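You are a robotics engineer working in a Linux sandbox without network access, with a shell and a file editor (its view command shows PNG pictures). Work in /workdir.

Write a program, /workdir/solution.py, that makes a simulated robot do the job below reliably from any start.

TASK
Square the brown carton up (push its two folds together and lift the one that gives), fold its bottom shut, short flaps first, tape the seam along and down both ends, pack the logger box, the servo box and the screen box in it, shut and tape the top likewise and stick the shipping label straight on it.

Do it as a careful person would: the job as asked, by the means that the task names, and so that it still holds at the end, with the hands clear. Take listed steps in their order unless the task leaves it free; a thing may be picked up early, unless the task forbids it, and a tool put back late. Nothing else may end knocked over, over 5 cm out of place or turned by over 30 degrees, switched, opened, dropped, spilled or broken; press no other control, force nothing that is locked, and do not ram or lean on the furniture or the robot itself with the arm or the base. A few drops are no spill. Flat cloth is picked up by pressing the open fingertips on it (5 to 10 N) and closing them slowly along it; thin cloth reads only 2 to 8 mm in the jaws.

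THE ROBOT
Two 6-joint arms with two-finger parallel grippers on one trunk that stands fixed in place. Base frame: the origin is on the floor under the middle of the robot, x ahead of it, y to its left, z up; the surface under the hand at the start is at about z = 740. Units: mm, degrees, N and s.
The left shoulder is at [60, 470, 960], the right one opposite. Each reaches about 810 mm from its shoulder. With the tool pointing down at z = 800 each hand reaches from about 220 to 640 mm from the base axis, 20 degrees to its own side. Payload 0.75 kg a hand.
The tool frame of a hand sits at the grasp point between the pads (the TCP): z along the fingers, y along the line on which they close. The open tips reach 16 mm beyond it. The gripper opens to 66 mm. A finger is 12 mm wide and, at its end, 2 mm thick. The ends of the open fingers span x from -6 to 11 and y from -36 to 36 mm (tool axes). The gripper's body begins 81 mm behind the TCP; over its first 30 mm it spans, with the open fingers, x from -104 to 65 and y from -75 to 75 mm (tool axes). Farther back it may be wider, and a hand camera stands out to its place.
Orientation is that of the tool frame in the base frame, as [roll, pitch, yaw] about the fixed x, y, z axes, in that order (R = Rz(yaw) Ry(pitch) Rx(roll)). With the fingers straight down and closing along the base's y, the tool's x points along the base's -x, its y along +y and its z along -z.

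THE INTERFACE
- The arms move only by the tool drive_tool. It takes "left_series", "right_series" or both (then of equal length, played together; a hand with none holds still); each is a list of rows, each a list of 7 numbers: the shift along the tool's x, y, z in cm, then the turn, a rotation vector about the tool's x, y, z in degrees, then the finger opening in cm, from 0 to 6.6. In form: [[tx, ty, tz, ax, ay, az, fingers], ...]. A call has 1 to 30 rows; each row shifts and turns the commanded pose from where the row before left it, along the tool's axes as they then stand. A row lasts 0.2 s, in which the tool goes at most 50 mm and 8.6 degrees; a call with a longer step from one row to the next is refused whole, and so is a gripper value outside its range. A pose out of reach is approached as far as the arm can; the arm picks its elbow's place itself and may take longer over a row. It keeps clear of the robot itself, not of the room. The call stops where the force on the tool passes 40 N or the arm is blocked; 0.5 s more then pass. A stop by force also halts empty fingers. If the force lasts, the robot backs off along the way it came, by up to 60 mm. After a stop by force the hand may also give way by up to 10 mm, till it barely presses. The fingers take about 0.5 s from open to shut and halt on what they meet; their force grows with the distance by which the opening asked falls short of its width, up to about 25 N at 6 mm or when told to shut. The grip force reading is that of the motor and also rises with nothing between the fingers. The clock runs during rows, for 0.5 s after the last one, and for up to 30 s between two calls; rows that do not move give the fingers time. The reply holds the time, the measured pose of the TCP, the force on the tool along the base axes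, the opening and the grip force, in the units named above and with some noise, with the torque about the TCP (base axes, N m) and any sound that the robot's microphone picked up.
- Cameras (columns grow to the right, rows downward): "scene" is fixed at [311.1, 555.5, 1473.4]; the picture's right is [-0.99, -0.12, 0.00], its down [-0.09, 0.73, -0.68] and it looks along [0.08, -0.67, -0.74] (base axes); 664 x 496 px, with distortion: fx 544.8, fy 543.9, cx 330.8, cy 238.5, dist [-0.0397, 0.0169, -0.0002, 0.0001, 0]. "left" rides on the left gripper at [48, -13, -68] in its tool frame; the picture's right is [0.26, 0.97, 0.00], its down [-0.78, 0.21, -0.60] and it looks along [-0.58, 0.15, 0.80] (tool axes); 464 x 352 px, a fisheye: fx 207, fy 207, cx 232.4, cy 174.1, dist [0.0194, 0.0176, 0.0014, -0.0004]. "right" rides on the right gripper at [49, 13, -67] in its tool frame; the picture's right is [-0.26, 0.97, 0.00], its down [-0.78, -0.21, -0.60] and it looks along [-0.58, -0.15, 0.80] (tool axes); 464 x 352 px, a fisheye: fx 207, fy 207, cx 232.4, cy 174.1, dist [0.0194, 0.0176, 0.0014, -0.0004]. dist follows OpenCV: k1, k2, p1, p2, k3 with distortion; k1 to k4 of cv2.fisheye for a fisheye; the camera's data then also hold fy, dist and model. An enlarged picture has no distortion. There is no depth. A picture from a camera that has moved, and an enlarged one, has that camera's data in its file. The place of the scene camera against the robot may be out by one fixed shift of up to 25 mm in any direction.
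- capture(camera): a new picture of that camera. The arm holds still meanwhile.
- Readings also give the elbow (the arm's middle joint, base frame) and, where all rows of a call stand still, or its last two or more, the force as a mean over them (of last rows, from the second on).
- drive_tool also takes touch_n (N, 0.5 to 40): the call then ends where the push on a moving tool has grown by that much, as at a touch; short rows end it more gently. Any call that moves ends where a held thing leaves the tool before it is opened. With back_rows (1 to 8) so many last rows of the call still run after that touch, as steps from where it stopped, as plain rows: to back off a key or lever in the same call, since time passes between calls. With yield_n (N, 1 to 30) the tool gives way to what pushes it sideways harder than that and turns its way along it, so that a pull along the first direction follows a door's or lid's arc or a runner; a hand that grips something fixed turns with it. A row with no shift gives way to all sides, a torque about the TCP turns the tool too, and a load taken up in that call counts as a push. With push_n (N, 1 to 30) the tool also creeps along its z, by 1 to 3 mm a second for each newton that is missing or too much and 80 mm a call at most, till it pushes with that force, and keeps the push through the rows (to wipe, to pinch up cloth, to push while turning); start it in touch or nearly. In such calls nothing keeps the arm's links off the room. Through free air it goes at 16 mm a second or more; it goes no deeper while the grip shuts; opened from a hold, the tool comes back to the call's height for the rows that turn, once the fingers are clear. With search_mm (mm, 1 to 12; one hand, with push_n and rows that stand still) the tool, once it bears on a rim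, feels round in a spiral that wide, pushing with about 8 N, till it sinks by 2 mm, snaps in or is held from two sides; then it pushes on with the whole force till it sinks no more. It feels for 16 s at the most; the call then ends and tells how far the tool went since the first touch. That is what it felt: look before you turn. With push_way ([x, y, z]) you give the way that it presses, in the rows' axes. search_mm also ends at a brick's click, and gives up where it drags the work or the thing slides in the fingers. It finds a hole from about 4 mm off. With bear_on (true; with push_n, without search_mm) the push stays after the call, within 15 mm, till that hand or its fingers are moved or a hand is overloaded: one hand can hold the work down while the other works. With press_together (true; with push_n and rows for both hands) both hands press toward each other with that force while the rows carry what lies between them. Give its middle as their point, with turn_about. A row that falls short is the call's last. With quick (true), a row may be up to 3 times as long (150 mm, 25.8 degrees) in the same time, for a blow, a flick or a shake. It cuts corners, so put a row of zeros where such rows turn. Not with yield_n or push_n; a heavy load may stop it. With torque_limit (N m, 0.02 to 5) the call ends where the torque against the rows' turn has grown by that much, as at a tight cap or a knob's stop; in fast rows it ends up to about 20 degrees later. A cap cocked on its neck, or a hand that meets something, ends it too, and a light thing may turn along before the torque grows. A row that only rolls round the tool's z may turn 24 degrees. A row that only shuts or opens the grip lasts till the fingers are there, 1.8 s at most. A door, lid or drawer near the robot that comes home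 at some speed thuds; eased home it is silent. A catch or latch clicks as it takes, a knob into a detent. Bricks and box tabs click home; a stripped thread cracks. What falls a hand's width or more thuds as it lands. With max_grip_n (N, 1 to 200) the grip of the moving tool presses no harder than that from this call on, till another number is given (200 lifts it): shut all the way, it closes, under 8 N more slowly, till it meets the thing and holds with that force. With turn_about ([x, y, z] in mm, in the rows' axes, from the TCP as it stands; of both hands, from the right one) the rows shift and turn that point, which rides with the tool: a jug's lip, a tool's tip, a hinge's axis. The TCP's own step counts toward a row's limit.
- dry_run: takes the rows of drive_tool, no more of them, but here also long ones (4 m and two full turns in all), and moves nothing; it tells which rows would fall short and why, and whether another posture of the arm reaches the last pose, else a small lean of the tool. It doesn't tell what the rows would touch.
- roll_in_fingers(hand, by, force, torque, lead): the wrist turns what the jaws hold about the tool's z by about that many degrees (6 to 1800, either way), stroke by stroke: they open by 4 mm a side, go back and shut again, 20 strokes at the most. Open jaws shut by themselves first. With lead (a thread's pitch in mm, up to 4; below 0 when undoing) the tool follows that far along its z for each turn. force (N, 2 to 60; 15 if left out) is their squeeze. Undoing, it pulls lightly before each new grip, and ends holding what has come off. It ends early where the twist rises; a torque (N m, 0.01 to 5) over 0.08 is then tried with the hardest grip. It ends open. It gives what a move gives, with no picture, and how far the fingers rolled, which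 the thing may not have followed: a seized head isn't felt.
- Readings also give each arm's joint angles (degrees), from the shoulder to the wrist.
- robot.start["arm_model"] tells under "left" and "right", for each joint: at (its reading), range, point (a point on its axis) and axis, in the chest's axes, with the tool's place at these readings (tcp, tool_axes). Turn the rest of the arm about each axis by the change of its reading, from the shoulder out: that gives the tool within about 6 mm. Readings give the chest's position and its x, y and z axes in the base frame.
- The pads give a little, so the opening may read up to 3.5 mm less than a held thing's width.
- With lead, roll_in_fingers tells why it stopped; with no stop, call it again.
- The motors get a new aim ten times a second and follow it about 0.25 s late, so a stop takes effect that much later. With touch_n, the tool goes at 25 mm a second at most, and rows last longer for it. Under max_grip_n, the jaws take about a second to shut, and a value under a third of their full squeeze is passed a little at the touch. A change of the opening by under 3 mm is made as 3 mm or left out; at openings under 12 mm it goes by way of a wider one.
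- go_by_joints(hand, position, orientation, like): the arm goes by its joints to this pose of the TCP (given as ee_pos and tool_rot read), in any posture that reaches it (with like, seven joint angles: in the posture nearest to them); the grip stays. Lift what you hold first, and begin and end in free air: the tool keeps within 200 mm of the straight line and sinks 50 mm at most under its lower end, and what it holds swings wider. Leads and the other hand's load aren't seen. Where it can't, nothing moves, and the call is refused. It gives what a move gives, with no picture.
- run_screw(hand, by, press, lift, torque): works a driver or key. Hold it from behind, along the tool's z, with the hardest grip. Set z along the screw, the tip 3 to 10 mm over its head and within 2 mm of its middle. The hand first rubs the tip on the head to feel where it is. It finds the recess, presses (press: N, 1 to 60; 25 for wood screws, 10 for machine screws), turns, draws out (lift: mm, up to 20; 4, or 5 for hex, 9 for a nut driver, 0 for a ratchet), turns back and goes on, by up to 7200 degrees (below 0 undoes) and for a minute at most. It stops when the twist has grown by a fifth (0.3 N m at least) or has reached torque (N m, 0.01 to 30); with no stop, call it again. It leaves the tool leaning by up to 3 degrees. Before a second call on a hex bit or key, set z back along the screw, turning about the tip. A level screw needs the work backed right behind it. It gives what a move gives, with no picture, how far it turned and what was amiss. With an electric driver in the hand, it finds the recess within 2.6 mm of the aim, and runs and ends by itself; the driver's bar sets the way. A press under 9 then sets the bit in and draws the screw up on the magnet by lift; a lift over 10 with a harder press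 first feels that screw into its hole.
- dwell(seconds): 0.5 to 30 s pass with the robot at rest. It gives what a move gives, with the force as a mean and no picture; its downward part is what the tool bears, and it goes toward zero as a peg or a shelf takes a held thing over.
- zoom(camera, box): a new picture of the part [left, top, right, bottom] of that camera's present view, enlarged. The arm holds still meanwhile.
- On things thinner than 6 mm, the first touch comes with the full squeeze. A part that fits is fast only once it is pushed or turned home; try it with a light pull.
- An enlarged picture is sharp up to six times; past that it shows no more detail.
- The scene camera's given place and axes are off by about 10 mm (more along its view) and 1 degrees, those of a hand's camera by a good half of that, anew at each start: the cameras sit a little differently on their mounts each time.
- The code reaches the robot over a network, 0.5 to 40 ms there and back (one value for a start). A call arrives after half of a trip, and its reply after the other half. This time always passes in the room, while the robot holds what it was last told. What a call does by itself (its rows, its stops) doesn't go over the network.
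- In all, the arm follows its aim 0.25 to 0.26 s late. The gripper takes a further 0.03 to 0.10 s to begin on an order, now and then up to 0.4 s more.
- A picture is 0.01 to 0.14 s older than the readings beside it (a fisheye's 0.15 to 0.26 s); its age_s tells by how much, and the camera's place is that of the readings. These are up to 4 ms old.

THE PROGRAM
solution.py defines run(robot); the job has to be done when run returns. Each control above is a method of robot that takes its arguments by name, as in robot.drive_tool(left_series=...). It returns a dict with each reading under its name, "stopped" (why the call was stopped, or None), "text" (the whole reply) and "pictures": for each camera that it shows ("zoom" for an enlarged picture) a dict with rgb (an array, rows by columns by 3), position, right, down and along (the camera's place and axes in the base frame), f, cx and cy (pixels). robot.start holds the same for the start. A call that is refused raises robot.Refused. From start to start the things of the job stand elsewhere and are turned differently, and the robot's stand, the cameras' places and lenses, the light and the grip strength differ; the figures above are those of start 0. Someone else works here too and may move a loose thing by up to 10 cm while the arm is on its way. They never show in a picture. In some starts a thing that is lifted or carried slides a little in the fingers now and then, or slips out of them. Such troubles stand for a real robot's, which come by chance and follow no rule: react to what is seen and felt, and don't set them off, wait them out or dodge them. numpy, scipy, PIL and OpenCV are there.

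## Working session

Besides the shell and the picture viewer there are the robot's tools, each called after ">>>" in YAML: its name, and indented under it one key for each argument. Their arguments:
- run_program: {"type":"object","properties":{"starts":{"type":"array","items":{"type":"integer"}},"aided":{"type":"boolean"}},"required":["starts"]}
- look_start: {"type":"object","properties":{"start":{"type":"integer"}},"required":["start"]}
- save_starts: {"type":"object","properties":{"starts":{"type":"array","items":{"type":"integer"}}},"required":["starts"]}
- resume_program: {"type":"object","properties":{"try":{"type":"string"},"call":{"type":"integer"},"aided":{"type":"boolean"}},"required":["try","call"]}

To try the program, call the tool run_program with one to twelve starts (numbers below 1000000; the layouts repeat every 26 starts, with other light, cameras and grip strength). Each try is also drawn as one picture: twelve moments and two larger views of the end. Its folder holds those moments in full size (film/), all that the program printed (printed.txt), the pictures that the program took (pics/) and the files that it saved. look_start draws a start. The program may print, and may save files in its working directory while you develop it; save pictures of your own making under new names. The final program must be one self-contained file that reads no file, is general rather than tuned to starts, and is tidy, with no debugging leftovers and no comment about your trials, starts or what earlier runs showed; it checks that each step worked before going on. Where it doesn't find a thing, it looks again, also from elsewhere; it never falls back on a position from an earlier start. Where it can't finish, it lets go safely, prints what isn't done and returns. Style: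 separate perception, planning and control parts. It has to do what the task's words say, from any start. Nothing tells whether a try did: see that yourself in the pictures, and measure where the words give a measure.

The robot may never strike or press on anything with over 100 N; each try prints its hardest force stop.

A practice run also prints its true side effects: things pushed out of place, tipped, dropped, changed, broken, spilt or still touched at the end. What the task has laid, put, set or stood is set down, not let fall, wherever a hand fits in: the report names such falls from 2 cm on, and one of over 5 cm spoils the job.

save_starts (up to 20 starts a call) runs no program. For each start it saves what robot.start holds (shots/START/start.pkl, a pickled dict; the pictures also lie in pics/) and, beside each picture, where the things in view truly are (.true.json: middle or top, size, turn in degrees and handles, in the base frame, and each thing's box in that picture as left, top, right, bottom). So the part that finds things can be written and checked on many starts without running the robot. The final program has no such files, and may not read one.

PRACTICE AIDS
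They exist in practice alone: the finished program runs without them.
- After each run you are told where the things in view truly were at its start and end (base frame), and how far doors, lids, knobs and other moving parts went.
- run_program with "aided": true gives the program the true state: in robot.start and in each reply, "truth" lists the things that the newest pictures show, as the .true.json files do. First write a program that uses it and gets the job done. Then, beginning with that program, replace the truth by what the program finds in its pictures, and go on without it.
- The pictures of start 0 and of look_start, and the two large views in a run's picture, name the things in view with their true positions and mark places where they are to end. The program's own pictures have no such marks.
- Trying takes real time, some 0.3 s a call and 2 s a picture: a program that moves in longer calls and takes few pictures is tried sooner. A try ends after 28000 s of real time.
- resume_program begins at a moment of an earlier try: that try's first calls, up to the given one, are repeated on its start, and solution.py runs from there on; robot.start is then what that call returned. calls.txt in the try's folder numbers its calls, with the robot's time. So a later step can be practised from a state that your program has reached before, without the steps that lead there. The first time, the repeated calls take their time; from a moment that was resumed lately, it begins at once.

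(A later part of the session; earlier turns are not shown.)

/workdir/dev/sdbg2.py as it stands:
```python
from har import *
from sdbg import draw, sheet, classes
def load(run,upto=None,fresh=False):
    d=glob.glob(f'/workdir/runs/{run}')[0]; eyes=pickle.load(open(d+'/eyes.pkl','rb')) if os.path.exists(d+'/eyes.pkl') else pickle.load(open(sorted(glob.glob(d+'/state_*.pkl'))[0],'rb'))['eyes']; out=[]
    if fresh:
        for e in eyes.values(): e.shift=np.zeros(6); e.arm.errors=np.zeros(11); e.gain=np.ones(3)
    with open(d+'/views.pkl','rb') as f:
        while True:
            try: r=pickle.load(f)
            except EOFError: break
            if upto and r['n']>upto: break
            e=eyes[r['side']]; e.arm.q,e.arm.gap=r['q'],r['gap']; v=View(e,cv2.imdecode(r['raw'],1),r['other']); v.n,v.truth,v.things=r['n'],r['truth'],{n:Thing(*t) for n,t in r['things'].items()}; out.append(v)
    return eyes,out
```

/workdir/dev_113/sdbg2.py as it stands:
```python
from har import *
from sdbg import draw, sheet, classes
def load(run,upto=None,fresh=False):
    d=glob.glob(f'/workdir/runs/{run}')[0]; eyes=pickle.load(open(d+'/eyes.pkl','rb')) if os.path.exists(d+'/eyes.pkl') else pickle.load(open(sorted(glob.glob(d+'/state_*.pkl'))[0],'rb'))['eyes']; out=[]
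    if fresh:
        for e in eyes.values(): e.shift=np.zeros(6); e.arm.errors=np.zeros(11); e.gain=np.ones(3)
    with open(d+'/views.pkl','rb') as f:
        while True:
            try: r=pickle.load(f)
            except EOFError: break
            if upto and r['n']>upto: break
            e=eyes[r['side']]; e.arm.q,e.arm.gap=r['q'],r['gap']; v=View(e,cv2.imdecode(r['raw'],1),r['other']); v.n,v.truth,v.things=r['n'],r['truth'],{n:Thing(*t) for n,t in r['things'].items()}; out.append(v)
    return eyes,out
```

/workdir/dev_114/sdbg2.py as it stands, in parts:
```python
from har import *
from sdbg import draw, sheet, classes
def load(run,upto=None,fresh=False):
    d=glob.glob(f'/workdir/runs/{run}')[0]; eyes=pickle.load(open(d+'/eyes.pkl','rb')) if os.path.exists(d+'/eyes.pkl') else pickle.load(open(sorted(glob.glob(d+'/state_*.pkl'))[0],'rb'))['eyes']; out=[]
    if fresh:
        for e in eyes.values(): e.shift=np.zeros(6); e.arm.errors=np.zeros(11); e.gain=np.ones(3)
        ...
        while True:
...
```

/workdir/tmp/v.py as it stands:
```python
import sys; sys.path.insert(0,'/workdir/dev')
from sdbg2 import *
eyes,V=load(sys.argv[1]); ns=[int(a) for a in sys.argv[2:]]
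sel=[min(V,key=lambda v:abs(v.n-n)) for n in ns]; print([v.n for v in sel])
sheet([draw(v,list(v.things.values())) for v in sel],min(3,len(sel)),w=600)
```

```bash
cd /workdir && sed -n 3,8p runs/115_start109/log.txt; grep -h 'review' runs/115_*/log.txt | cut -c1-100; grep -h '\] gap' runs/113_start{55,65}/log.txt | tr '\n' ' '; echo; python tmp/v.py 115_start109 28 33 38 43 55 392; tmp/L 118 . 400 | grep -B6 -A5 'STOP\|RETRY' | cut -c1-170| head -40;  tmp/L 110 . 400 | grep -B7 -A3 'STOP\|RETRY' | cut -c1-170 | head -30
```

```text
[66 74s]   see carton [392.0 -115.3 -102.8 2.4] share 0.97 
[66 74s]   see label [561.1 -307.2 -7.6] share 0.87 
[66 74s]   see tape gun [520.8 -482.4 133.7] share 0.79 
[66 74s]   see logger box [411.3 156.3 43.5] share 0.69 
[66 74s]   see servo box [566.9 39.4 155.4] share 0.79 
[66 74s]   see screen box [602.3 -141.2 43.2] share 0.88 
[160 207s] review [] 0.97 0.87 0.88 0.89 1.00
[180 226s] review [] 0.99 0.83 0.95 0.87 1.00
[163 202s] review [] 0.95 0.77 1.00 0.79 0.96
[183 220s] review [] 0.96 0.79 0.97 0.79 0.96
[138 173s] review [] 0.93 0.86 0.90 0.86 0.75
[158 192s] review [] 0.94 0.86 0.89 0.88 0.70
[266 351s] review [] 0.98 0.87 0.95 0.84 0.99
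[399 542s] review [] 0.98 0.89 0.96 0.91 1.00
[188 239s] review [] 0.97 0.90 0.97 0.91 1.00
[208 258s] review [] 0.97 0.91 0.96 0.92 1.00
[162 202s] review [] 0.93 0.92 0.90 0.70 0.99
[182 221s] review [] 0.97 0.92 0.89 0.67 1.00
[248 320s] review [] 0.95 0.88 0.99 0.96 1.00
[268 338s] review [] 0.95 0.87 0.97 0.96 1.00
[178 229s] review [] 0.94 0.91 0.97 0.97 0.95
[198 248s] review [] 0.93 0.91 1.00 0.95 0.97
[110 147s] gap 54.00 9.80 [132 180s] gap 52.70 9.90 [353 517s] roll [138.0 -52.0 84.0] [0.0 0.0 0.0] e [0.2 0.2 -3.7] [-0.3 -0.5 -0.1] F [-0.5 0.2 -4.7] M [-0.7 -1.3 0.8] gap 21.60 [359 520s] roll [132.0 -52.0 84.0] [0.0 0.0 0.0] e [-0.2 -0.2 -3.9] [-0.2 -0.2 -0.0] F [-11.0 11.5 1.3] M [-2.6 2.7 0.1] gap 21.60 [363 525s] roll [125.0 -52.0 84.0] [0.0 0.0 0.0] e [0.5 1.1 1.2] [0.2 -0.2 -0.1] F [-1.3 -1.6 -6.6] M [2.4 -0.8 0.2] gap 21.60 [364 526s] roll [125.0 -52.0 84.0] [-0.0 -6.5 -0.0] e [-0.4 -0.9 1.4] [-0.8 0.1 -0.7] F [-1.6 5.7 -4.4] M [8.9 -0.1 -5.2] gap 21.90 [365 527s] roll [125.0 -52.0 84.0] [-0.0 -7.5 -0.0] e [-1.4 -2.6 1.7] [-1.1 0.1 -0.8] F [3.1 2.0 -7.0] M [7.4 -2.0 -4.2] gap 21.90 [366 528s] roll [125.0 -52.0 84.0] [-0.0 -9.4 -0.0] e [-4.2 -7.0 1.4] [-1.3 0.0 -0.6] F [-8.4 14.4 0.6] M [4.6 4.0 -7.2] gap 22.10 [367 530s] roll [125.0 -3.0 84.0] [-0.0 -9.4 -0.0] e [-6.2 -8.8 -3.8] [-1.7 -0.0 -0.5] F [16.6 -9.5 -12.9] M [8.1 -2.6 -5.7] gap 22.40 [371 533s] roll [128.0 18.0 79.0] [0.0 0.0 0.0] e [-0.7 1.6 -1.0] [-0.1 -0.2 -0.1] F [1.1 -1.4 -7.6] M [0.9 -1.8 0.4] gap 21.60 [377 537s] roll [108.0 18.0 79.0] [0.0 0.0 0.0] e [-1.8 2.5 0.4] [0.1 0.0 -0.1] F [-9.7 7.5 1.3] M [-0.0 0.4 0.5] gap 21.60 [380 540s] roll [108.0 13.3 79.0] [-0.0 -0.0 -16.0] e [1.2 -2.3 -0.4] [0.1 0.0 0.3] F [-13.3 11.2 12.2] M [-1.6 0.5 -0.2] gap 21.60 [381 542s] roll [45.0 13.3 79.0] [-0.0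 -0.0 -16.0] e [3.8 2.4 -0.3] [0.6 -0.3 -0.3] F [-12.2 9.7 10.4] M [-1.8 1.2 -0.2] gap 21.60 [389 552s] roll [-104.0 13.3 79.0] [-0.0 -0.0 -16.0] e [3.5 2.6 -0.2] [0.5 -0.3 -0.2] F [-9.5 3.7 9.7] M [-1.1 2.1 0.2] gap 21.60 [396 563s] roll [-134.0 5.0 32.0] [0.0 0.0 0.0] e [2.3 -1.4 0.8] [0.2 0.1 -0.1] F [4.1 2.5 -6.3] M [-4.7 -0.3 2.6] gap 21.60 [402 566s] roll [-132.0 -5.0 32.0] [0.0 0.0 0.0] e [1.9 -1.2 0.8] [0.2 0.1 0.0] F [-3.7 -0.7 -5.1] M [-4.5 -1.6 2.4] gap 21.60 [404 569s] roll [-125.0 -5.0 32.0] [0.0 0.0 0.0] e [-0.5 -2.5 0.4] [-0.2 0.2 0.1] F [-6.0 -3.6 -5.1] M [-3.6 1.3 2.4] gap 21.60 [405 570s] roll [-125.0 -5.0 32.0] [0.0 6.5 0.0] e [-0.1 0.5 0.9] [0.3 -0.1 -0.2] F [-2.7 -5.8 -5.0] M [-9.6 -1.5 7.3] gap 21.90 [406 571s] roll [-125.0 -5.0 32.0] [0.0 9.0 0.0] e [-0.3 2.7 1.1] [0.7 -0.5 -0.2] F [-5.8 -9.9 -4.1] M [-6.5 1.4 7.7] gap 22.10 [407 572s] roll [-125.0 -5.0 32.0] [0.0 11.3 0.0] e [-0.9 7.8 1.2] [1.1 -0.8 -0.5] F [-2.2 -7.5 -6.2] M [-9.2 -0.6 8.5] gap 23.00 [408 573s] roll [-125.0 -5.0 32.0] [0.0 12.8 0.0] e [-1.0 7.9 1.2] [1.1 -0.8 -0.5] F [-3.7 -10.9 -5.5] M [-9.5 0.7 9.7] gap 23.00 [409 574s] roll [-125.0 -52.0 32.0] [0.0 12.8 0.0] e [-0.7 7.3 -0.2] [1.6 -1.4 0.3] F [2.0 -8.1 -0.4] M [-10.3 0.3 9.0] gap 23.20 [413 577s] roll [-125.0 -52.0 46.0] [0.0 9.0 0.0] e [-0.3 8.7 0.4] [1.7 -0.9 -0.2] F [-3.3 -7.4 -10.6] M [-3.6 2.1 6.3] gap 23.20 [414 580s] roll [-150.0 70.0 55.0] [0.0 0.0 0.0] e [-0.7 -1.4 0.3] [0.1 0.1 -0.2] F [-8.5 -2.1 0.5] M [-2.5 3.0 2.3] gap 21.90 [505 702s] roll [138.0 -52.0 84.0] [0.0 0.0 0.0] e [0.9 -0.2 -4.2] [-0.5 -0.4 -0.1] F [-3.4 2.9 -3.7] M [-1.3 -0.4 0.9] gap 21.60 [511 705s] roll [132.0 -52.0 84.0] [0.0 0.0 0.0] e [0.6 -0.3 -5.9] [-0.6 -0.3 -0.2] F [2.7 -3.3 -8.2] M [0.9 -2.6 0.5] gap 21.60 [515 710s] roll [125.0 -52.0 84.0]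 [0.0 0.0 0.0] e [1.5 2.0 -1.9] [-0.0 -0.1 -0.2] F [-6.1 6.2 -3.4] M [2.2 -1.6 0.6] gap 21.60 [516 711s] roll [125.0 -52.0 84.0] [-0.0 -6.5 -0.0] e [-0.5 -2.6 -2.3] [-0.5 -0.4 -0.3] F [-3.7 7.4 -3.9] M [8.1 -1.0 -5.9] gap 21.90 [517 713s] roll [125.0 -3.0 84.0] [-0.0 -6.5 -0.0] e [-3.1 -4.9 -3.1] [-0.9 -0.7 -0.1] F [15.5 -9.9 -14.0] M [7.4 -3.7 -4.2] gap 21.90 [521 716s] roll [128.0 18.0 79.0] [0.0 0.0 0.0] e [-0.7 -1.0 -3.1] [-0.2 -0.4 -0.2] F [-1.9 1.0 -6.2] M [0.7 -2.2 1.1] gap 21.60 [527 720s] roll [108.0 18.0 79.0] [0.0 0.0 0.0] e [-0.6 -1.1 -1.9] [-0.0 -0.0 0.1] F [-3.2 1.6 -4.8] M [0.1 -2.5 0.8] gap 21.60 [531 724s] roll [108.0 13.3 79.0] [-0.0 -0.0 -16.0] e [1.6 0.5 -0.4] [0.2 -0.3 -0.0] F [-13.3 11.0 12.4] M [-2.4 3.9 0.0] gap 21.60 [532 726s] roll [45.0 13.3 79.0] [-0.0 -0.0 -16.0] e [2.4 3.5 -0.6] [1.0 -0.4 0.2] F [-12.1 8.7 10.9] M [-1.8 2.1 -0.2] gap 21.60 [540 736s] roll [-104.0 13.3 79.0] [-0.0 -0.0 -16.0] e [1.2 4.7 -0.3] [0.8 -0.3 0.1] F [-10.8 3.8 9.9] M [-1.6 2.2 0.2] gap 21.60 [547 746s] roll [-134.0 5.0 32.0] [0.0 0.0 0.0] e [0.8 0.9 3.3] [0.2 0.2 -0.2] F [1.3 -0.0 -3.7] M [-4.4 0.6 2.6] gap 21.60 [553 750s] roll [-132.0 -5.0 32.0] [0.0 0.0 0.0] e [-0.2 -0.5 2.6] [0.1 0.2 0.2] F [-5.9 -1.8 -3.4] M [-4.8 -0.8 2.7] gap 21.60 [555 753s] roll [-125.0 -5.0 32.0] [0.0 0.0 0.0] e [0.9 -2.7 0.5] [-0.2 0.3 -0.0] F [-3.4 -3.3 -3.5] M [-3.7 2.8 3.4] gap 21.60 [556 754s] roll [-125.0 -5.0 32.0] [0.0 6.5 0.0] e [0.3 1.0 0.8] [0.3 -0.2 -0.1] F [-1.5 -6.9 -5.0] M [-8.7 -0.3 7.0] gap 21.90 [557 755s] roll [-125.0 -5.0 32.0] [0.0 9.5 0.0] e [-0.0 6.6 1.0] [0.8 -0.7 -0.7] F [-2.3 -7.6 -3.6] M [-9.9 0.6 8.5] gap 22.70 [558 756s] roll [-125.0 -5.0 32.0] [0.0 11.4 0.0] e [-0.6 7.3 0.9] [0.8 -0.6 -0.6] F [-6.9 -12.5 -3.3] M [-8.5 5.1 9.4] gap 22.70 [559 756s] roll [-125.0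 -5.0 32.0] [0.0 12.6 0.0] e [-0.6 7.3 1.0] [0.8 -0.6 -0.6] F [-2.6 -9.9 -4.8] M [-11.5 -0.8 10.7] gap 23.00 [560 758s] roll [-125.0 -52.0 32.0] [0.0 12.6 0.0] e [-0.8 7.6 -0.8] [1.7 -1.4 -0.3] F [-0.3 -10.6 1.8] M [-10.7 3.5 9.5] gap 23.50 [564 761s] roll [-125.0 -52.0 46.0] [0.0 8.8 0.0] e [0.1 7.3 -2.0] [2.2 -1.4 0.1] F [-10.1 -10.6 -8.2] M [-5.5 1.5 5.3] gap 23.50 [565 764s] roll [-150.0 70.0 55.0] [0.0 0.0 0.0] e [-0.0 1.1 -0.9] [0.4 -0.1 -0.3] F [-2.4 -1.1 -3.9] M [-1.2 2.7 1.5] gap 21.90 [655 885s] roll [138.0 -52.0 84.0] [0.0 0.0 0.0] e [-1.2 0.3 -6.5] [-0.5 -0.4 -0.0] F [-11.7 9.9 -1.3] M [1.8 -0.3 0.1] gap 21.60 [661 888s] roll [132.0 -52.0 84.0] [0.0 0.0 0.0] e [-0.8 -0.2 -4.8] [-0.3 -0.2 -0.1] F [-7.3 6.0 -3.4] M [1.7 -0.9 0.5] gap 21.60 [665 893s] roll [125.0 -52.0 84.0] [0.0 0.0 0.0] e [-1.2 1.3 -1.6] [0.0 0.1 0.1] F [-2.1 1.2 -5.6] M [1.3 -1.3 0.5] gap 21.60 [666 894s] roll [125.0 -52.0 84.0] [-0.0 -6.5 -0.0] e [-2.5 -2.4 -2.1] [-0.6 -0.1 -0.2] F [1.2 4.2 -6.4] M [4.6 0.6 -5.0] gap 21.90 [667 895s] roll [125.0 -52.0 84.0] [-0.0 -8.7 -0.0] e [-3.4 -5.2 -1.7] [-1.1 -0.2 -0.2] F [8.5 -2.9 -10.4] M [9.8 -0.3 -7.3] gap 21.90 [668 896s] roll [125.0 -3.0 84.0] [-0.0 -8.7 -0.0] e [-5.5 -6.4 -3.4] [-1.5 0.1 -0.3] F [17.2 -9.5 -14.7] M [7.7 -3.3 -6.5] gap 22.10 [672 900s] roll [128.0 18.0 79.0] [0.0 0.0 0.0] e [-1.3 1.8 -1.5] [-0.0 0.2 -0.1] F [1.6 -1.6 -7.1] M [1.3 -1.3 0.6] gap 21.60 [678 904s] roll [108.0 18.0 79.0] [0.0 0.0 0.0] e [-1.6 0.1 -2.5] [-0.2 -0.1 -0.2] F [0.0 -0.5 -6.7] M [0.1 -1.1 0.8] gap 21.60 [682 908s] roll [108.0 13.3 79.0] [-0.0 -0.0 -16.0] e [2.6 0.1 -0.6] [-0.0 -0.2 -0.0] F [-13.1 11.6 12.0] M [-2.0 4.2 0.6] gap 21.60 [683 910s] roll [45.0 13.3 79.0] [-0.0 -0.0 -16.0] e [3.4 4.0 -0.5] [0.4 -0.4 -0.1] F [-11.4 8.9 11.3] M [-2.0 2.3 -0.2] gap 21.60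 [691 920s] roll [-104.0 13.3 79.0] [-0.0 -0.0 -16.0] e [2.6 1.5 -0.4] [0.2 -0.5 -0.2] F [-9.6 3.8 10.3] M [-1.5 3.2 0.3] gap 21.60 [701 934s] roll [-134.0 5.0 32.0] [0.0 0.0 0.0] e [2.1 -1.2 1.8] [0.4 0.0 -0.2] F [3.3 0.4 -7.2] M [0.4 1.8 1.5] gap 21.60 [707 938s] roll [-132.0 -5.0 32.0] [0.0 0.0 0.0] e [0.8 -1.3 2.4] [0.1 0.1 0.0] F [-2.7 -0.4 -6.0] M [-4.7 -1.6 2.0] gap 21.60 [709 940s] roll [-125.0 -5.0 32.0] [0.0 0.0 0.0] e [0.7 -2.4 -0.0] [-0.2 0.1 0.3] F [-6.7 -4.8 -4.8] M [-3.7 0.6 2.6] gap 21.60 [710 941s] roll [-125.0 -5.0 32.0] [0.0 6.5 0.0] e [0.6 0.5 1.8] [0.4 -0.3 0.0] F [6.4 -1.0 -7.2] M [-6.1 -2.1 5.6] gap 21.90 [711 942s] roll [-125.0 -5.0 32.0] [0.0 9.5 0.0] e [0.2 5.3 2.6] [0.9 -0.5 -0.6] F [0.7 -6.9 -4.3] M [-7.9 1.7 8.0] gap 22.40 [712 943s] roll [-125.0 -5.0 32.0] [0.0 11.4 0.0] e [-0.4 7.3 2.2] [0.9 -0.5 -0.6] F [-6.6 -12.8 -3.6] M [-8.2 5.4 9.4] gap 23.00 [713 944s] roll [-125.0 -5.0 32.0] [0.0 12.1 0.0] e [-0.4 7.4 1.6] [1.0 -0.6 -0.5] F [-8.8 -14.1 -3.4] M [-8.9 4.9 9.5] gap 23.00 [714 946s] roll [-125.0 -52.0 32.0] [0.0 12.1 0.0] e [0.3 7.6 0.4] [1.4 -1.1 -0.0] F [-1.3 -11.2 2.5] M [-9.4 4.9 9.0] gap 23.20 [718 948s] roll [-125.0 -52.0 46.0] [0.0 8.5 0.0] e [1.4 8.2 0.3] [1.6 -1.1 0.0] F [-5.0 -6.9 -11.7] M [-2.9 -0.9 6.8] gap 23.20 [719 952s] roll [-150.0 70.0 55.0] [0.0 0.0 0.0] e [0.6 0.1 -1.6] [0.4 -0.3 -0.1] F [2.3 0.7 -7.6] M [-1.2 -0.2 1.4] gap 21.90 [829 1119s] gap 54.00 9.80 [854 1155s] gap 48.90 10.00 [875 1188s] gap 48.90 9.90 [1027 1404s] roll [138.0 -52.0 84.0] [0.0 0.0 0.0] e [0.9 -0.0 -6.5] [-0.5 -0.5 -0.4] F [-0.4 0.6 -6.7] M [0.6 -2.9 1.2] gap 21.60 [1033 1408s] roll [132.0 -52.0 84.0] [0.0 0.0 0.0] e [-0.5 -0.9 -5.8] [-0.5 -0.3 -0.2] F [-3.2 3.0 -6.6] M [0.6 -2.7 1.1] gap 21.60 [1036 1412s] roll [125.0 -52.0 84.0] [0.0 0.0 0.0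] e [1.2 0.6 0.6] [0.3 -0.0 0.4] F [2.0 -1.2 -6.2] M [-0.3 1.4 -0.7] gap 21.60 [1037 1413s] roll [125.0 -52.0 84.0] [-0.0 -6.5 -0.0] e [-2.5 -3.7 1.1] [-0.2 0.2 0.2] F [-5.1 11.8 -2.3] M [3.4 3.7 -5.9] gap 21.90 [1038 1414s] roll [125.0 -3.0 84.0] [-0.0 -6.5 -0.0] e [-3.6 -4.6 -0.9] [-0.7 0.2 0.2] F [1.3 4.1 -11.3] M [6.1 -3.5 -4.5] gap 21.90 [1042 1417s] roll [128.0 18.0 79.0] [0.0 0.0 0.0] e [-1.7 -0.1 2.1] [0.2 0.2 0.2] F [-8.3 7.1 -0.8] M [-3.2 0.7 1.2] gap 21.60 [1048 1421s] roll [108.0 18.0 79.0] [0.0 0.0 0.0] e [-2.1 0.2 2.1] [0.2 0.4 0.1] F [-11.4 9.2 0.3] M [-2.7 2.6 0.1] gap 21.60 [1052 1426s] roll [108.0 13.3 79.0] [-0.0 -0.0 -16.0] e [0.4 0.7 -1.5] [-0.2 0.0 -0.1] F [-10.6 9.0 13.5] M [-2.6 4.2 0.0] gap 21.60 [1053 1428s] roll [45.0 13.3 79.0] [-0.0 -0.0 -16.0] e [3.2 2.6 -1.4] [0.6 -0.4 0.4] F [-12.2 10.0 7.1] M [-2.0 1.3 0.2] gap 21.60 [1061 1437s] roll [-104.0 13.3 79.0] [-0.0 -0.0 -16.0] e [0.3 2.0 -1.2] [0.4 -0.3 0.3] F [-11.8 3.6 8.0] M [-1.4 2.6 0.6] gap 21.60 [1070 1450s] roll [-134.0 5.0 32.0] [0.0 0.0 0.0] e [0.9 -2.7 0.7] [0.2 -0.1 0.0] F [1.8 1.5 -5.4] M [-3.2 -0.8 1.8] gap 21.60 [1076 1454s] roll [-132.0 -5.0 32.0] [0.0 0.0 0.0] e [0.4 -2.0 2.2] [0.3 0.0 0.1] F [-1.7 0.6 -5.3] M [-4.5 -1.7 2.4] gap 21.60 [1078 1456s] roll [-125.0 -5.0 32.0] [0.0 0.0 0.0] e [-0.3 -2.0 -1.0] [-0.2 0.0 0.2] F [-5.0 -2.2 -6.2] M [-3.5 0.2 2.3] gap 21.60 [1079 1457s] roll [-125.0 -5.0 32.0] [0.0 6.5 0.0] e [-0.4 1.8 -1.0] [0.2 -0.3 -0.0] F [-3.6 -6.4 -7.6] M [-7.7 -1.0 6.0] gap 21.90 [1080 1458s] roll [-125.0 -5.0 32.0] [0.0 9.1 0.0] e [-1.1 6.4 -0.6] [0.4 -0.5 -0.3] F [-4.1 -7.2 -5.9] M [-10.3 0.2 8.2] gap 22.40 [1081 1459s] roll [-125.0 -5.0 32.0] [0.0 10.0 0.0] e [-1.2 7.5 -0.3] [0.6 -0.5 -0.4] F [-3.9 -9.3 -5.3] M [-9.4 1.3 8.6] gap 22.70 [1082 1461s] roll [-125.0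 -52.0 32.0] [0.0 10.0 0.0] e [-0.1 8.3 -0.9] [0.8 -1.0 -0.4] F [-1.2 -9.4 1.6] M [-8.1 4.4 8.4] gap 22.70 [1086 1464s] roll [-125.0 -52.0 46.0] [0.0 7.0 0.0] e [0.3 8.3 -1.5] [1.1 -0.6 -0.3] F [-14.4 -8.3 -11.3] M [-3.1 -0.4 5.3] gap 23.00 [1087 1467s] roll [-150.0 70.0 55.0] [0.0 0.0 0.0] e [0.9 -1.5 -0.8] [0.1 -0.2 0.0] F [-1.6 -1.0 -4.4] M [-1.4 2.0 1.7] gap 22.10 [1172 1578s] roll [138.0 -52.0 84.0] [0.0 0.0 0.0] e [0.5 -0.8 -4.8] [-0.7 -0.3 -0.2] F [-9.5 9.1 -3.0] M [-1.1 1.2 0.1] gap 21.60 [1178 1582s] roll [132.0 -52.0 84.0] [0.0 0.0 0.0] e [0.2 -1.6 -5.3] [-0.5 -0.4 -0.0] F [1.0 -1.9 -8.8] M [0.8 -2.8 1.1] gap 21.60 [1182 1587s] roll [125.0 -52.0 84.0] [0.0 0.0 0.0] e [-0.0 0.9 -4.3] [-0.2 -0.1 -0.2] F [1.2 -0.3 -7.3] M [1.0 -2.3 1.7] gap 21.60 [1183 1588s] roll [125.0 -52.0 84.0] [-0.0 -6.5 -0.0] e [-2.8 -4.4 -5.4] [-0.6 -0.1 -0.1] F [-12.8 16.7 -2.0] M [3.5 3.1 -6.8] gap 21.90 [1184 1589s] roll [125.0 -3.0 84.0] [-0.0 -6.5 -0.0] e [-3.1 -5.8 -3.9] [-0.6 -0.2 -0.0] F [-2.8 8.3 -12.5] M [6.8 -3.6 -5.2] gap 21.90 [1188 1592s] roll [128.0 18.0 79.0] [0.0 0.0 0.0] e [-2.2 -1.6 -2.8] [-0.2 -0.0 -0.0] F [-2.4 1.2 -5.6] M [0.6 -0.9 0.9] gap 21.60 [1194 1596s] roll [108.0 18.0 79.0] [0.0 0.0 0.0] e [-2.3 -1.4 -5.0] [-0.5 -0.2 -0.1] F [0.9 -0.4 -7.8] M [-0.0 -2.7 1.4] gap 21.60 [1198 1601s] roll [108.0 13.3 79.0] [-0.0 -0.0 -16.0] e [0.0 0.9 -1.4] [0.1 0.1 -0.1] F [-5.1 3.1 11.1] M [-1.8 3.7 0.2] gap 21.60 [1199 1603s] roll [45.0 13.3 79.0] [-0.0 -0.0 -16.0] e [3.0 3.4 -1.6] [0.6 -0.4 0.0] F [-11.6 9.4 8.3] M [-1.9 1.5 0.6] gap 21.60 [1207 1612s] roll [-104.0 13.3 79.0] [-0.0 -0.0 -16.0] e [3.2 3.4 -1.4] [0.7 -0.2 0.1] F [-10.6 4.0 6.9] M [-1.2 3.9 -0.0] gap 21.60 [1217 1627s] roll [-134.0 5.0 32.0] [0.0 0.0 0.0] e [0.8 0.8 1.7] [0.6 -0.2 -0.0] F [4.8 3.3 -4.3] M [-5.0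 -1.5 2.4] gap 21.60 [1223 1630s] roll [-132.0 -5.0 32.0] [0.0 0.0 0.0] e [-1.2 -0.6 2.3] [0.3 0.1 0.2] F [-5.7 -3.5 -5.3] M [-0.7 2.5 3.0] gap 21.60 [1226 1634s] roll [-125.0 -5.0 32.0] [0.0 0.0 0.0] e [-0.6 -2.0 3.0] [-0.2 0.2 0.1] F [-10.2 -5.5 -6.5] M [-1.2 2.8 2.7] gap 21.60 [1227 1635s] roll [-125.0 -5.0 32.0] [0.0 6.5 0.0] e [-0.8 -0.6 3.6] [0.3 -0.2 0.3] F [-6.7 -9.1 -5.9] M [-7.0 -0.2 6.2] gap 21.90 [1228 1636s] roll [-125.0 -5.0 32.0] [0.0 9.5 0.0] e [-1.5 7.3 3.4] [0.5 -0.3 -0.6] F [-2.3 -8.0 -5.0] M [-9.3 0.6 8.2] gap 22.70 [1229 1637s] roll [-125.0 -5.0 32.0] [0.0 11.4 0.0] e [-1.3 8.1 4.1] [0.6 -0.3 -0.7] F [-1.8 -7.6 -4.8] M [-11.1 0.1 9.0] gap 23.00 [1230 1638s] roll [-125.0 -5.0 32.0] [0.0 12.6 0.0] e [-1.4 8.2 4.1] [0.6 -0.3 -0.7] F [-4.6 -11.1 -4.4] M [-8.3 3.5 10.1] gap 23.00 [1231 1639s] roll [-125.0 -52.0 32.0] [0.0 12.6 0.0] e [0.6 7.8 1.5] [1.2 -1.1 -0.4] F [-1.6 -12.0 0.5] M [-10.6 3.8 10.1] gap 23.00 [1235 1642s] roll [-125.0 -52.0 46.0] [0.0 8.8 0.0] e [0.5 7.5 -0.2] [1.7 -1.3 0.5] F [-14.2 -10.1 -10.7] M [-5.7 -0.0 5.3] gap 23.00 [1236 1645s] roll [-150.0 70.0 55.0] [0.0 0.0 0.0] e [0.0 -0.4 0.8] [0.1 -0.1 0.1] F [2.4 0.4 -9.0] M [-1.2 -1.6 0.5] gap 22.10 [77 99s] gap 54.10 9.10 [185 240s] gap 49.00 9.10 [236 308s] gap 52.20 9.20 [470 657s] roll [138.0 -52.0 84.0] [0.0 0.0 0.0] e [0.4 -1.3 -6.2] [-0.7 -0.6 -0.1] F [0.8 -1.4 -6.8] M [-0.4 -1.0 0.5] gap 21.80 [476 660s] roll [132.0 -52.0 84.0] [0.0 0.0 0.0] e [-0.0 0.4 -6.2] [-0.5 -0.3 0.0] F [-4.7 4.6 -4.7] M [-0.2 -1.7 1.7] gap 21.80 [478 662s] roll [125.0 -52.0 84.0] [0.0 0.0 0.0] e [2.1 0.6 0.4] [0.3 -0.3 0.1] F [6.1 -5.6 -10.7] M [2.5 -2.0 -0.1] gap 21.80 [479 663s] roll [125.0 -52.0 84.0] [-0.0 -6.5 -0.0] e [-1.1 -< truncated 6195 characters >9.0] [-0.0 -0.0 -16.0] e [1.2 -0.7 0.6] [0.4 0.0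 0.2] F [-12.3 10.1 10.8] M [-2.0 1.8 0.4] gap 21.80 [800 1041s] roll [45.0 13.3 79.0] [-0.0 -0.0 -16.0] e [3.8 3.4 0.7] [1.2 -0.4 0.4] F [-9.6 7.6 10.7] M [-1.6 1.2 -0.3] gap 21.80 [808 1050s] roll [-104.0 13.3 79.0] [-0.0 -0.0 -16.0] e [2.5 3.7 0.8] [1.3 -0.3 0.2] F [-11.4 3.3 9.9] M [-1.5 3.0 -0.2] gap 21.80 [816 1062s] roll [-134.0 5.0 32.0] [0.0 0.0 0.0] e [0.8 0.1 1.9] [0.6 0.1 -0.0] F [2.3 1.0 -6.5] M [0.5 1.0 1.9] gap 21.80 [822 1066s] roll [-132.0 -5.0 32.0] [0.0 0.0 0.0] e [0.5 0.3 1.1] [0.3 0.1 -0.2] F [-7.5 -4.5 -4.4] M [-4.2 0.6 2.1] gap 21.80 [824 1068s] roll [-125.0 -5.0 32.0] [0.0 0.0 0.0] e [1.5 -3.1 1.1] [-0.2 0.4 0.2] F [0.6 -0.9 -5.3] M [-2.9 1.5 2.7] gap 21.80 [825 1069s] roll [-125.0 -5.0 32.0] [0.0 6.5 0.0] e [0.7 0.3 1.5] [0.5 -0.1 0.3] F [0.5 -4.8 -5.3] M [-8.8 0.8 7.3] gap 22.10 [826 1070s] roll [-125.0 -5.0 32.0] [0.0 9.2 0.0] e [0.4 2.4 1.6] [0.8 -0.4 0.2] F [-4.1 -10.0 -4.8] M [-6.6 1.3 7.9] gap 22.10 [827 1071s] roll [-125.0 -5.0 32.0] [0.0 11.3 0.0] e [0.5 6.5 2.2] [1.3 -0.8 -0.2] F [0.9 -6.1 -5.7] M [-10.4 -1.0 9.2] gap 23.00 [828 1072s] roll [-125.0 -5.0 32.0] [0.0 12.5 0.0] e [0.5 6.6 2.2] [1.3 -0.8 -0.2] F [-3.4 -12.0 -3.3] M [-9.2 4.8 10.3] gap 23.00 [829 1073s] roll [-125.0 -52.0 32.0] [0.0 12.5 0.0] e [-0.4 5.7 0.7] [1.9 -1.3 0.2] F [0.0 -10.4 0.5] M [-10.8 4.0 9.7] gap 23.00 [833 1076s] roll [-125.0 -52.0 46.0] [0.0 8.7 0.0] e [-0.6 6.3 0.3] [2.1 -1.3 0.6] F [-2.2 -9.1 -11.6] M [-6.6 2.8 4.8] gap 23.00 [834 1079s] roll [-150.0 70.0 55.0] [0.0 0.0 0.0] e [0.5 -0.3 0.3] [0.3 -0.1 0.3] F [1.5 0.1 -8.4] M [-1.2 -1.3 1.2] gap 22.70 [938 1236s] gap 54.10 9.20 [958 1266s] gap 49.00 9.60 [983 1304s] gap 49.00 9.90 [1141 1523s] roll [138.0 -52.0 84.0] [0.0 0.0 0.0] e [0.8 -1.4 -7.0] [-0.8 -0.5 -0.0] F [5.3 -5.1 -7.7] M [-0.1 -1.7 0.8] gap 21.80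 [1147 1526s] roll [132.0 -52.0 84.0] [0.0 0.0 0.0] e [0.4 -0.2 -6.3] [-0.6 -0.3 -0.0] F [-1.4 1.4 -5.6] M [-1.6 -0.5 0.7] gap 21.80 [1151 1531s] roll [125.0 -52.0 84.0] [0.0 0.0 0.0] e [1.1 1.7 0.2] [0.2 -0.1 0.2] F [2.3 -2.5 -8.2] M [2.1 -2.5 0.8] gap 21.80 [1152 1532s] roll [125.0 -52.0 84.0] [-0.0 -6.5 -0.0] e [0.3 -1.1 0.0] [-0.5 -0.3 -0.5] F [-1.5 7.2 -4.7] M [6.1 2.0 -4.9] gap 21.80 [1153 1533s] roll [125.0 -52.0 84.0] [-0.0 -7.6 -0.0] e [-0.1 -2.8 -0.2] [-1.0 -0.4 -0.5] F [6.9 -0.4 -7.3] M [9.3 -0.1 -5.7] gap 21.80 [1154 1534s] roll [125.0 -3.0 84.0] [-0.0 -7.6 -0.0] e [-2.9 -4.4 -2.1] [-1.2 -0.2 -0.4] F [-3.4 9.4 -12.2] M [8.0 -2.9 -4.3] gap 22.10 [1158 1538s] roll [128.0 18.0 79.0] [0.0 0.0 0.0] e [-1.2 -0.2 -2.2] [-0.2 -0.1 0.2] F [-2.8 1.4 -5.6] M [-0.5 -1.0 1.0] gap 21.80 [1164 1541s] roll [108.0 18.0 79.0] [0.0 0.0 0.0] e [-0.5 -1.2 0.2] [-0.3 -0.4 0.2] F [7.8 -7.3 -9.6] M [1.4 -1.2 0.9] gap 21.80 [1167 1545s] roll [108.0 13.3 79.0] [-0.0 -0.0 -16.0] e [0.5 0.9 -0.8] [0.2 0.1 -0.3] F [-7.6 5.8 11.7] M [-1.3 1.3 0.1] gap 21.80 [1168 1546s] roll [45.0 13.3 79.0] [-0.0 -0.0 -16.0] e [3.0 3.3 -0.6] [1.3 -0.4 0.5] F [-10.8 8.6 7.9] M [-1.6 2.0 -0.3] gap 21.80 [1176 1556s] roll [-104.0 13.3 79.0] [-0.0 -0.0 -16.0] e [1.8 3.9 -0.2] [1.1 -0.3 0.2] F [-10.5 4.3 7.7] M [-1.4 2.5 0.0] gap 21.80 [1186 1570s] roll [-134.0 5.0 32.0] [0.0 0.0 0.0] e [1.7 -0.1 3.0] [0.4 0.2 -0.0] F [3.1 1.7 -4.4] M [-5.4 -1.7 2.5] gap 21.80 [1192 1573s] roll [-132.0 -5.0 32.0] [0.0 0.0 0.0] e [-0.1 1.1 2.1] [0.3 0.1 -0.1] F [-5.5 -2.3 -4.6] M [-3.2 1.9 2.6] gap 21.80 [1194 1576s] roll [-125.0 -5.0 32.0] [0.0 0.0 0.0] e [1.5 -3.4 1.3] [-0.2 0.4 0.4] F [-0.7 -0.3 -5.0] M [-4.9 -2.5 2.7] gap 21.80 [1195 1577s] roll [-125.0 -5.0 32.0] [0.0 6.5 0.0] e [1.4 -0.7 1.4] [0.4 -0.2 0.2] F [3.5 -2.9 -5.2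] M [-8.5 -0.6 6.6] gap 21.80 [1196 1578s] roll [-125.0 -5.0 32.0] [0.0 8.9 0.0] e [1.5 2.9 2.1] [0.6 -0.2 -0.2] F [4.4 -5.3 -4.2] M [-10.6 -1.2 8.1] gap 22.10 [1197 1579s] roll [-125.0 -5.0 32.0] [0.0 10.1 0.0] e [0.6 5.8 2.9] [1.0 -0.3 -0.2] F [-0.1 -7.6 -6.1] M [-6.0 1.1 7.3] gap 22.70 [1198 1580s] roll [-125.0 -5.0 32.0] [0.0 11.9 0.0] e [0.5 6.2 2.9] [1.0 -0.3 -0.2] F [2.0 -9.5 -4.4] M [-8.3 3.0 8.5] gap 22.70 [1199 1581s] roll [-125.0 -52.0 32.0] [0.0 12.8 0.0] e [-0.4 5.1 0.1] [1.6 -1.4 0.5] F [-0.3 -10.2 1.3] M [-11.2 2.0 9.7] gap 23.00 [1203 1584s] roll [-125.0 -52.0 46.0] [0.0 8.9 0.0] e [0.4 7.0 -0.3] [1.5 -0.5 0.1] F [-11.6 -9.9 -11.3] M [-4.4 2.1 6.6] gap 23.00 [1204 1587s] roll [-150.0 70.0 55.0] [0.0 0.0 0.0] e [1.8 -0.4 -0.7] [0.2 -0.2 -0.3] F [-0.3 -1.2 -4.8] M [-0.3 2.6 0.8] gap 22.70 [1290 1697s] roll [138.0 -52.0 84.0] [0.0 0.0 0.0] e [-0.9 -2.6 -6.1] [-0.6 -0.3 0.1] F [-3.9 3.6 -3.4] M [-1.9 0.8 0.8] gap 21.80 [1296 1701s] roll [132.0 -52.0 84.0] [0.0 0.0 0.0] e [0.3 -0.8 -6.0] [-0.6 -0.3 -0.3] F [-0.3 -0.1 -6.3] M [1.6 -1.7 0.8] gap 21.80 [1300 1706s] roll [125.0 -52.0 84.0] [0.0 0.0 0.0] e [1.2 0.7 1.6] [0.3 0.2 -0.0] F [-1.3 -0.8 -5.3] M [2.2 0.0 -0.1] gap 21.80 [1301 1706s] roll [125.0 -52.0 84.0] [-0.0 -6.5 -0.0] e [0.2 -1.0 1.9] [-0.3 0.3 -0.6] F [-6.6 10.7 -1.9] M [6.7 1.8 -5.3] gap 21.80 [1302 1707s] roll [125.0 -52.0 84.0] [-0.0 -7.6 -0.0] e [-0.5 -3.6 2.7] [-1.0 0.1 -0.8] F [5.5 0.0 -5.9] M [7.2 -0.7 -4.0] gap 21.80 [1303 1708s] roll [125.0 -52.0 84.0] [-0.0 -9.8 -0.0] e [-3.2 -7.9 2.4] [-1.7 0.1 -1.2] F [3.6 4.7 -5.2] M [7.2 -0.5 -4.8] gap 22.40 [1304 1709s] roll [125.0 -52.0 84.0] [-0.0 -11.2 -0.0] e [-5.2 -10.6 2.7] [-2.0 0.1 -1.4] F [-3.9 13.2 -2.8] M [6.4 2.0 -5.7] gap 22.70 [1305 1711s] roll [125.0 -3.0 84.0] [-0.0 -11.2 -0.0] e [-5.2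 -10.1 -2.6] [-2.0 -0.2 -1.3] F [-2.8 10.5 -11.6] M [10.3 -3.1 -6.2] gap 22.70 [1309 1714s] roll [128.0 18.0 79.0] [0.0 0.0 0.0] e [0.5 -0.3 1.7] [-0.1 0.2 -0.1] F [-1.7 1.1 -5.6] M [0.4 0.0 0.6] gap 21.80 [1315 1718s] roll [108.0 18.0 79.0] [0.0 0.0 0.0] e [0.3 -0.6 1.4] [0.2 -0.1 -0.2] F [6.1 -4.2 -9.0] M [0.2 -3.0 1.5] gap 21.80 [1319 1722s] roll [108.0 13.3 79.0] [-0.0 -0.0 -16.0] e [-0.9 0.2 -0.8] [-0.1 0.1 0.2] F [-8.2 5.9 12.7] M [-3.4 4.2 0.4] gap 21.80 [1320 1724s] roll [45.0 13.3 79.0] [-0.0 -0.0 -16.0] e [2.1 2.3 -0.2] [0.6 -0.3 0.8] F [-12.0 8.7 8.9] M [-1.9 0.6 0.0] gap 21.80 [1328 1733s] roll [-104.0 13.3 79.0] [-0.0 -0.0 -16.0] e [0.8 4.0 -0.3] [1.2 0.1 0.6] F [-11.2 2.7 7.9] M [-1.2 3.0 -0.4] gap 21.80 [1336 1745s] roll [-134.0 5.0 32.0] [0.0 0.0 0.0] e [-1.1 -1.5 0.4] [0.3 0.5 0.2] F [-0.3 -0.2 -4.0] M [-0.3 1.8 2.5] gap 21.80 [1342 1749s] roll [-132.0 -5.0 32.0] [0.0 0.0 0.0] e [-0.2 -0.1 -1.2] [0.1 -0.1 0.2] F [1.4 1.4 -4.4] M [-5.1 -1.0 2.1] gap 21.80 [1343 1750s] roll [-125.0 -5.0 32.0] [0.0 0.0 0.0] e [-1.2 -4.1 -0.9] [-0.2 0.4 0.6] F [1.7 -0.2 -7.2] M [-3.8 -2.7 2.1] gap 21.80 [1344 1751s] roll [-125.0 -5.0 32.0] [0.0 6.5 0.0] e [-2.1 0.0 0.4] [0.4 0.3 0.5] F [-3.6 -7.7 -4.8] M [-7.3 -0.6 6.5] gap 21.80 [1345 1752s] roll [-125.0 -5.0 32.0] [0.0 9.4 0.0] e [-2.4 3.4 0.6] [0.8 -0.1 0.3] F [-2.6 -9.2 -6.7] M [-9.3 -0.9 8.4] gap 22.40 [1346 1753s] roll [-125.0 -5.0 32.0] [0.0 10.8 0.0] e [-2.5 6.1 0.5] [1.0 -0.3 0.1] F [-5.0 -9.3 -5.5] M [-8.6 -0.2 9.7] gap 23.00 [1347 1754s] roll [-125.0 -52.0 32.0] [0.0 10.8 0.0] e [-1.6 5.7 1.2] [1.0 -0.5 0.5] F [-0.6 -8.8 2.1] M [-9.8 1.7 9.8] gap 23.00 [1351 1757s] roll [-125.0 -52.0 46.0] [0.0 7.6 0.0] e [-0.8 6.0 -0.4] [1.2 -0.5 -0.0] F [-14.1 -9.1 -12.3] M [-3.8 -1.0 6.4] gap 23.00 [1352 1760s] roll [-150.0 70.0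 55.0] [0.0 0.0 0.0] e [-0.5 0.1 -0.2] [0.3 0.1 0.2] F [0.6 0.8 -7.3] M [-1.3 -2.4 0.8] gap 22.70 [1441 1874s] roll [138.0 -52.0 84.0] [0.0 0.0 0.0] e [0.3 -1.3 -3.5] [-0.7 -0.5 -0.1] F [2.8 -1.7 -6.2] M [-2.5 -0.1 1.2] gap 21.80 [1447 1877s] roll [132.0 -52.0 84.0] [0.0 0.0 0.0] e [-0.1 1.2 -6.4] [-0.6 -0.4 -0.2] F [-10.1 11.2 -4.1] M [-2.4 0.1 1.2] gap 21.80 [1449 1880s] roll [125.0 -52.0 84.0] [0.0 0.0 0.0] e [2.8 0.8 0.8] [0.3 -0.1 0.2] F [6.5 -4.9 -7.9] M [3.3 -2.1 -0.0] gap 21.80 [1450 1880s] roll [125.0 -52.0 84.0] [-0.0 -6.5 -0.0] e [0.2 -2.5 1.3] [-0.3 -0.0 -0.2] F [0.1 6.4 -3.7] M [4.7 1.9 -4.6] gap 21.80 [1451 1881s] roll [125.0 -52.0 84.0] [-0.0 -8.6 -0.0] e [-2.2 -6.0 1.3] [-1.0 0.2 -0.8] F [5.7 1.8 -7.3] M [9.9 -3.4 -5.0] gap 22.10 [1452 1882s] roll [125.0 -52.0 84.0] [-0.0 -10.3 -0.0] e [-4.4 -10.1 1.3] [-1.5 0.1 -0.8] F [5.1 1.8 -5.6] M [11.1 -1.5 -6.8] gap 22.40 [1453 1884s] roll [125.0 -3.0 84.0] [-0.0 -10.3 -0.0] e [-6.0 -11.0 -1.0] [-1.7 -0.0 -0.4] F [-4.5 11.3 -11.3] M [12.5 -3.1 -6.0] gap 22.70 [1457 1887s] roll [128.0 18.0 79.0] [0.0 0.0 0.0] e [-0.6 -2.6 -1.1] [-0.1 -0.1 0.1] F [-2.9 0.8 -5.0] M [0.6 -1.7 1.2] gap 21.80 [1463 1891s] roll [108.0 18.0 79.0] [0.0 0.0 0.0] e [0.4 -1.6 0.3] [0.2 -0.1 0.1] F [-11.4 8.2 0.7] M [-2.5 2.2 0.7] gap 21.80 [1465 1893s] roll [108.0 13.3 79.0] [-0.0 -0.0 -16.0] e [1.0 0.9 -1.0] [0.1 -0.3 0.3] F [-6.4 5.8 11.9] M [-3.0 3.9 -0.7] gap 21.80 [1466 1895s] roll [45.0 13.3 79.0] [-0.0 -0.0 -16.0] e [3.6 3.8 -0.2] [0.9 -0.2 0.4] F [-10.0 8.6 8.8] M [-1.5 1.9 -0.4] gap 21.80 [1474 1904s] roll [-104.0 13.3 79.0] [-0.0 -0.0 -16.0] e [2.8 3.9 -0.1] [0.9 -0.1 0.3] F [-7.4 2.0 5.1] M [0.2 -3.0 0.6] gap 21.80 [1484 1919s] roll [-134.0 5.0 32.0] [0.0 0.0 0.0] e [1.3 -0.8 3.0] [0.1 0.4 0.1] F [3.0 1.8 -4.0] M [-1.8 -1.2 1.3] gap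 21.80 [1490 1922s] roll [-132.0 -5.0 32.0] [0.0 0.0 0.0] e [0.3 0.6 2.7] [0.2 0.3 -0.1] F [-2.4 0.2 -4.3] M [-4.5 -1.4 1.8] gap 21.80 [1492 1925s] roll [-125.0 -5.0 32.0] [0.0 0.0 0.0] e [1.2 -3.9 0.1] [-0.3 0.2 0.2] F [-8.2 -5.3 -6.0] M [-2.2 2.4 3.0] gap 21.80 [1493 1926s] roll [-125.0 -5.0 32.0] [0.0 6.5 0.0] e [1.1 -0.2 -0.7] [0.2 -0.3 0.1] F [-6.3 -8.5 -6.9] M [-8.8 -0.2 7.4] gap 21.80 [1494 1927s] roll [-125.0 -5.0 32.0] [0.0 7.9 0.0] e [1.0 0.7 -0.5] [0.3 -0.4 0.1] F [-4.4 -9.4 -6.1] M [-7.6 1.5 7.8] gap 21.80 [1495 1928s] roll [-125.0 -5.0 32.0] [0.0 9.0 0.0] e [0.4 3.5 0.2] [0.6 -0.4 0.1] F [-7.2 -10.8 -4.8] M [-7.8 2.4 8.8] gap 22.40 [1496 1929s] roll [-125.0 -52.0 32.0] [0.0 9.0 0.0] e [0.3 3.9 -0.8] [1.4 -1.2 0.4] F [-1.5 -9.0 0.2] M [-6.6 3.1 7.1] gap 22.70 [1500 1932s] roll [-125.0 -52.0 46.0] [0.0 6.3 0.0] e [0.7 6.2 -0.5] [1.1 -0.6 0.0] F [-14.1 -8.9 -11.0] M [-2.7 0.2 5.1] gap 22.70 [1501 1935s] roll [-150.0 70.0 55.0] [0.0 0.0 0.0] e [0.7 0.4 -0.7] [-0.0 -0.4 0.1] F [2.2 -0.2 -6.7] M [0.1 2.2 0.6] gap 22.70 
[29, 32, 39, 42, 56, 392]
[106] carried | L [322 199 763] e[-2 -4 2 -0 -0 -1] F[1 5 2] g0 | R [323 -190 767] e[-1 1 -1 -0 -0 0] F[-1 -6 -3] g0
[115]   see carton [325.7 77 -90.1 2.5] share 0.88 
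[115] stage logger box left [550 520 760] room 13.80 tilt 40.00 4
[120]   see logger box [603.2 -40.7 146.2] share 0.98 
[128] at box | L [565 -16 778] e[-0 -0 0 0 0 0] F[-2 4 -0] g66
[129] gap 54.20 9.50
[131] STOP stopped (left hand): the force on the tool passed its limit at 48 N (the readings are from after the stop); th
[137] put | L [506 515 777] e[2 -1 -0 -0 -0 -0] F[4 1 -4] g54
[141]   see logger box [553.1 520 5.6] share 0.89 
[141] left []
[162] review [] 0.93 0.92 0.90 0.70 0.99
[162] ===== squaring the carton
--
[356] left only | L [290 -94 947] e[1 -0 -2 0 1 1] F[-2 2 21] g66 | R [409 -161 1054] e[1 -1 0 -0 0 -0] F[4 2 1] g36
[360]   see carton [351.1 -53.3 -102.3 87.2 89.8 90 90 90] share 0.91 
[360] gun grasp 43 0
[365]   see tape gun [418.3 -530.1 2.1] share 0.87 
[371] gripped | R [377 -549 765] e[0 -0 0 0 -0 -0] F[0 -1 0] g22
[371] 13.10
[372] STOP stopped in row 7 (right hand): the held thing left the tool; the commanded pose is now the measured one
[374] 15.00
[377]   gun [-2.4 0.5 -7.1 0.6 8.3 4.5] share 0.08 gap 0.00
[377] RETRY the tape gun is not in the hand
[396]   see carton [351.1 -53.3 -102.3 87.2 89.8 90 90 90] share 0.91 
[396] overlaid 860.50 [351.1 -53.3 -102.3 87.2 54.6 90 90 90]
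[402]   see carton [350.6 -55.6 -102.3 87.5 52 90 90 90] share 0.70 
[411] tape ..................................................................... 3 0.82
[420]   see carton [349.9 -55.1 -102.3 87.5 51.2 90 90.1 90] share 0.77 
--
[681] ===== folding the short top flaps
[690]   see carton [326.9 1.6 -0.2 92 0.4 -0.5 0.4 -1] share 0.83 
[698] 85 | L [252 95 911] e[3 1 2 0 0 1] F[-6 10 4] g66 | R [252 -91 911] e[4 -2 1 -0 -0 -1] F[-7 -12 2] g66
[702] 63 | L [245 70 875] e[-2 -1 1 -1 -0 0] F[3 -0 8] g66 | R [244 -65 875] e[-2 2 1 1 -0 -1] F[4 1 8] g66
[703] 60 | L [246 68 863] e[0 0 0 -0 0 1] F[-3 8 6] g66 | R [244 -63 863] e[-2 0 -0 1 -0 -1] F[-4 -7 7] g66
[706] 56 | L [245 63 857] e[-3 -0 2 -1 0 -0] F[-8 11 10] g38 | R [245 -59 857] e[-2 1 3 1 -0 0] F[-7 -9 7] g40
[707] STOP stopped in row 1 (left hand): the held thing left the tool; the commanded pose is now the measured one
[710] 52 | L [261 60 846] e[1 0 3 -1 -0 -1] F[-11 11 3] g8 | R [258 -56 846] e[-2 -0 2 1 -0 1] F[-10 -10 8] g9
[718] STOP stopped in row 4 (right hand): the held thing left the tool; the commanded pose is now the measured one
[722] STOP stopped in row 2 (right hand): the held thing left the tool; the commanded pose is now the measured one
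[723] held | L [320 26 929] e[1 -1 0 0 -1 -1] F[1 -5 10] g65 | R [263 -56 846] e[3 -0 3 1 -0 0] F[0 1 0] g8
[578]   see screen box [338.2 -29.8 0] share 1.00 
[578] ===== folding the short top flaps
[587]   see carton [327.5 1 -0.1 92.6 0.9 -0.9 0.7 -0.1] share 0.79 
[593] 85 | L [252 94 910] e[3 1 1 0 0 1] F[-7 11 2] g64 | R [252 -92 910] e[3 -1 0 -1 0 -1] F[-8 -12 1] g66
[597] 63 | L [247 69 876] e[-1 -1 1 -1 -0 1] F[5 -2 8] g64 | R [248 -65 876] e[1 2 2 1 -0 -1] F[5 0 8] g66
[598] 60 | L [246 67 862] e[0 0 -1 -1 -0 1] F[5 -1 6] g64 | R [246 -63 863] e[-0 2 0 1 -0 -1] F[4 0 7] g66
[601] 56 | L [244 61 858] e[-4 -1 3 -1 0 -0] F[-11 12 9] g38 | R [246 -59 856] e[-2 1 1 0 0 -0] F[-8 -8 5] g40
[602] STOP stopped in row 1 (left hand): the held thing left the tool; the commanded pose is now the measured one
[604] STOP stopped in row 1 (right hand): the held thing left the tool; the commanded pose is now the measured one
[606] 52 | L [257 59 847] e[-3 0 3 -0 1 -1] F[-11 10 6] g8 | R [262 -55 849] e[2 1 5 1 -1 0] F[-10 -9 3] g9
[617] STOP stopped in row 2 (right hand): the held thing left the tool; the commanded pose is now the measured one
[618] held | L [319 25 931] e[-0 -1 2 0 -0 -1] F[0 1 6] g65 | R [265 -54 850] e[4 2 6 1 -0 -0] F[-1 -1 0] g8
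[627] ironed | L [348 26 876] e[2 0 3 -1 -1 0] F[-2 11 13] g65 | R [264 -195 977] e[-3 -1 1 0 -0 0] F[3 0 -0] g56
[637]   see carton [329.4 1.7 -0.4 92.7 49.3 80.5 1 80.6] share 0.84 
--
[764] >> heard: rip
[764] roll [-125 -32 32] [0 14 0] e [0.9 9.4 -0.9] [1.9 -1.7 0.4] F [-0.4 -11.1 0.7] M [-11.4 2.9 9.8] gap 23.10
[765] >> heard: snap, rip, snap, rip, snap
[765] roll [-125 -32 46] [0 9.8 0] e [1 10.4 -1.2] [1.9 -1.3 0.3] F [-12.6 -9.4 -10.6] M [-6.6 -2 6.2] gap 23.40
[766] roll [-150 70 55] [0 0 0] e [1 0 -0.4] [-0.1 -0.1 -0.2] F [0.4 0.4 -4.5] M [-1.6 2.3 1.7] gap 22.90
[779]   see tape gun [396 -602.9 4.9] share 0.91 
[789] tape #########################################################..########## 3 0.87
[789] RETRY the tape does not stick all along
[806]   see carton [384.6 -32.3 -102.2 92.8 87.9 90 88 90.1] share 0.87 
[806] overlaid 787.30 [384.6 -27.5 -100.7 92.8 87.9 90 88 90.1]
[812]   see carton [385.3 -31.6 -102 92.6 87.9 90 87.9 90.6] share 0.73 
```

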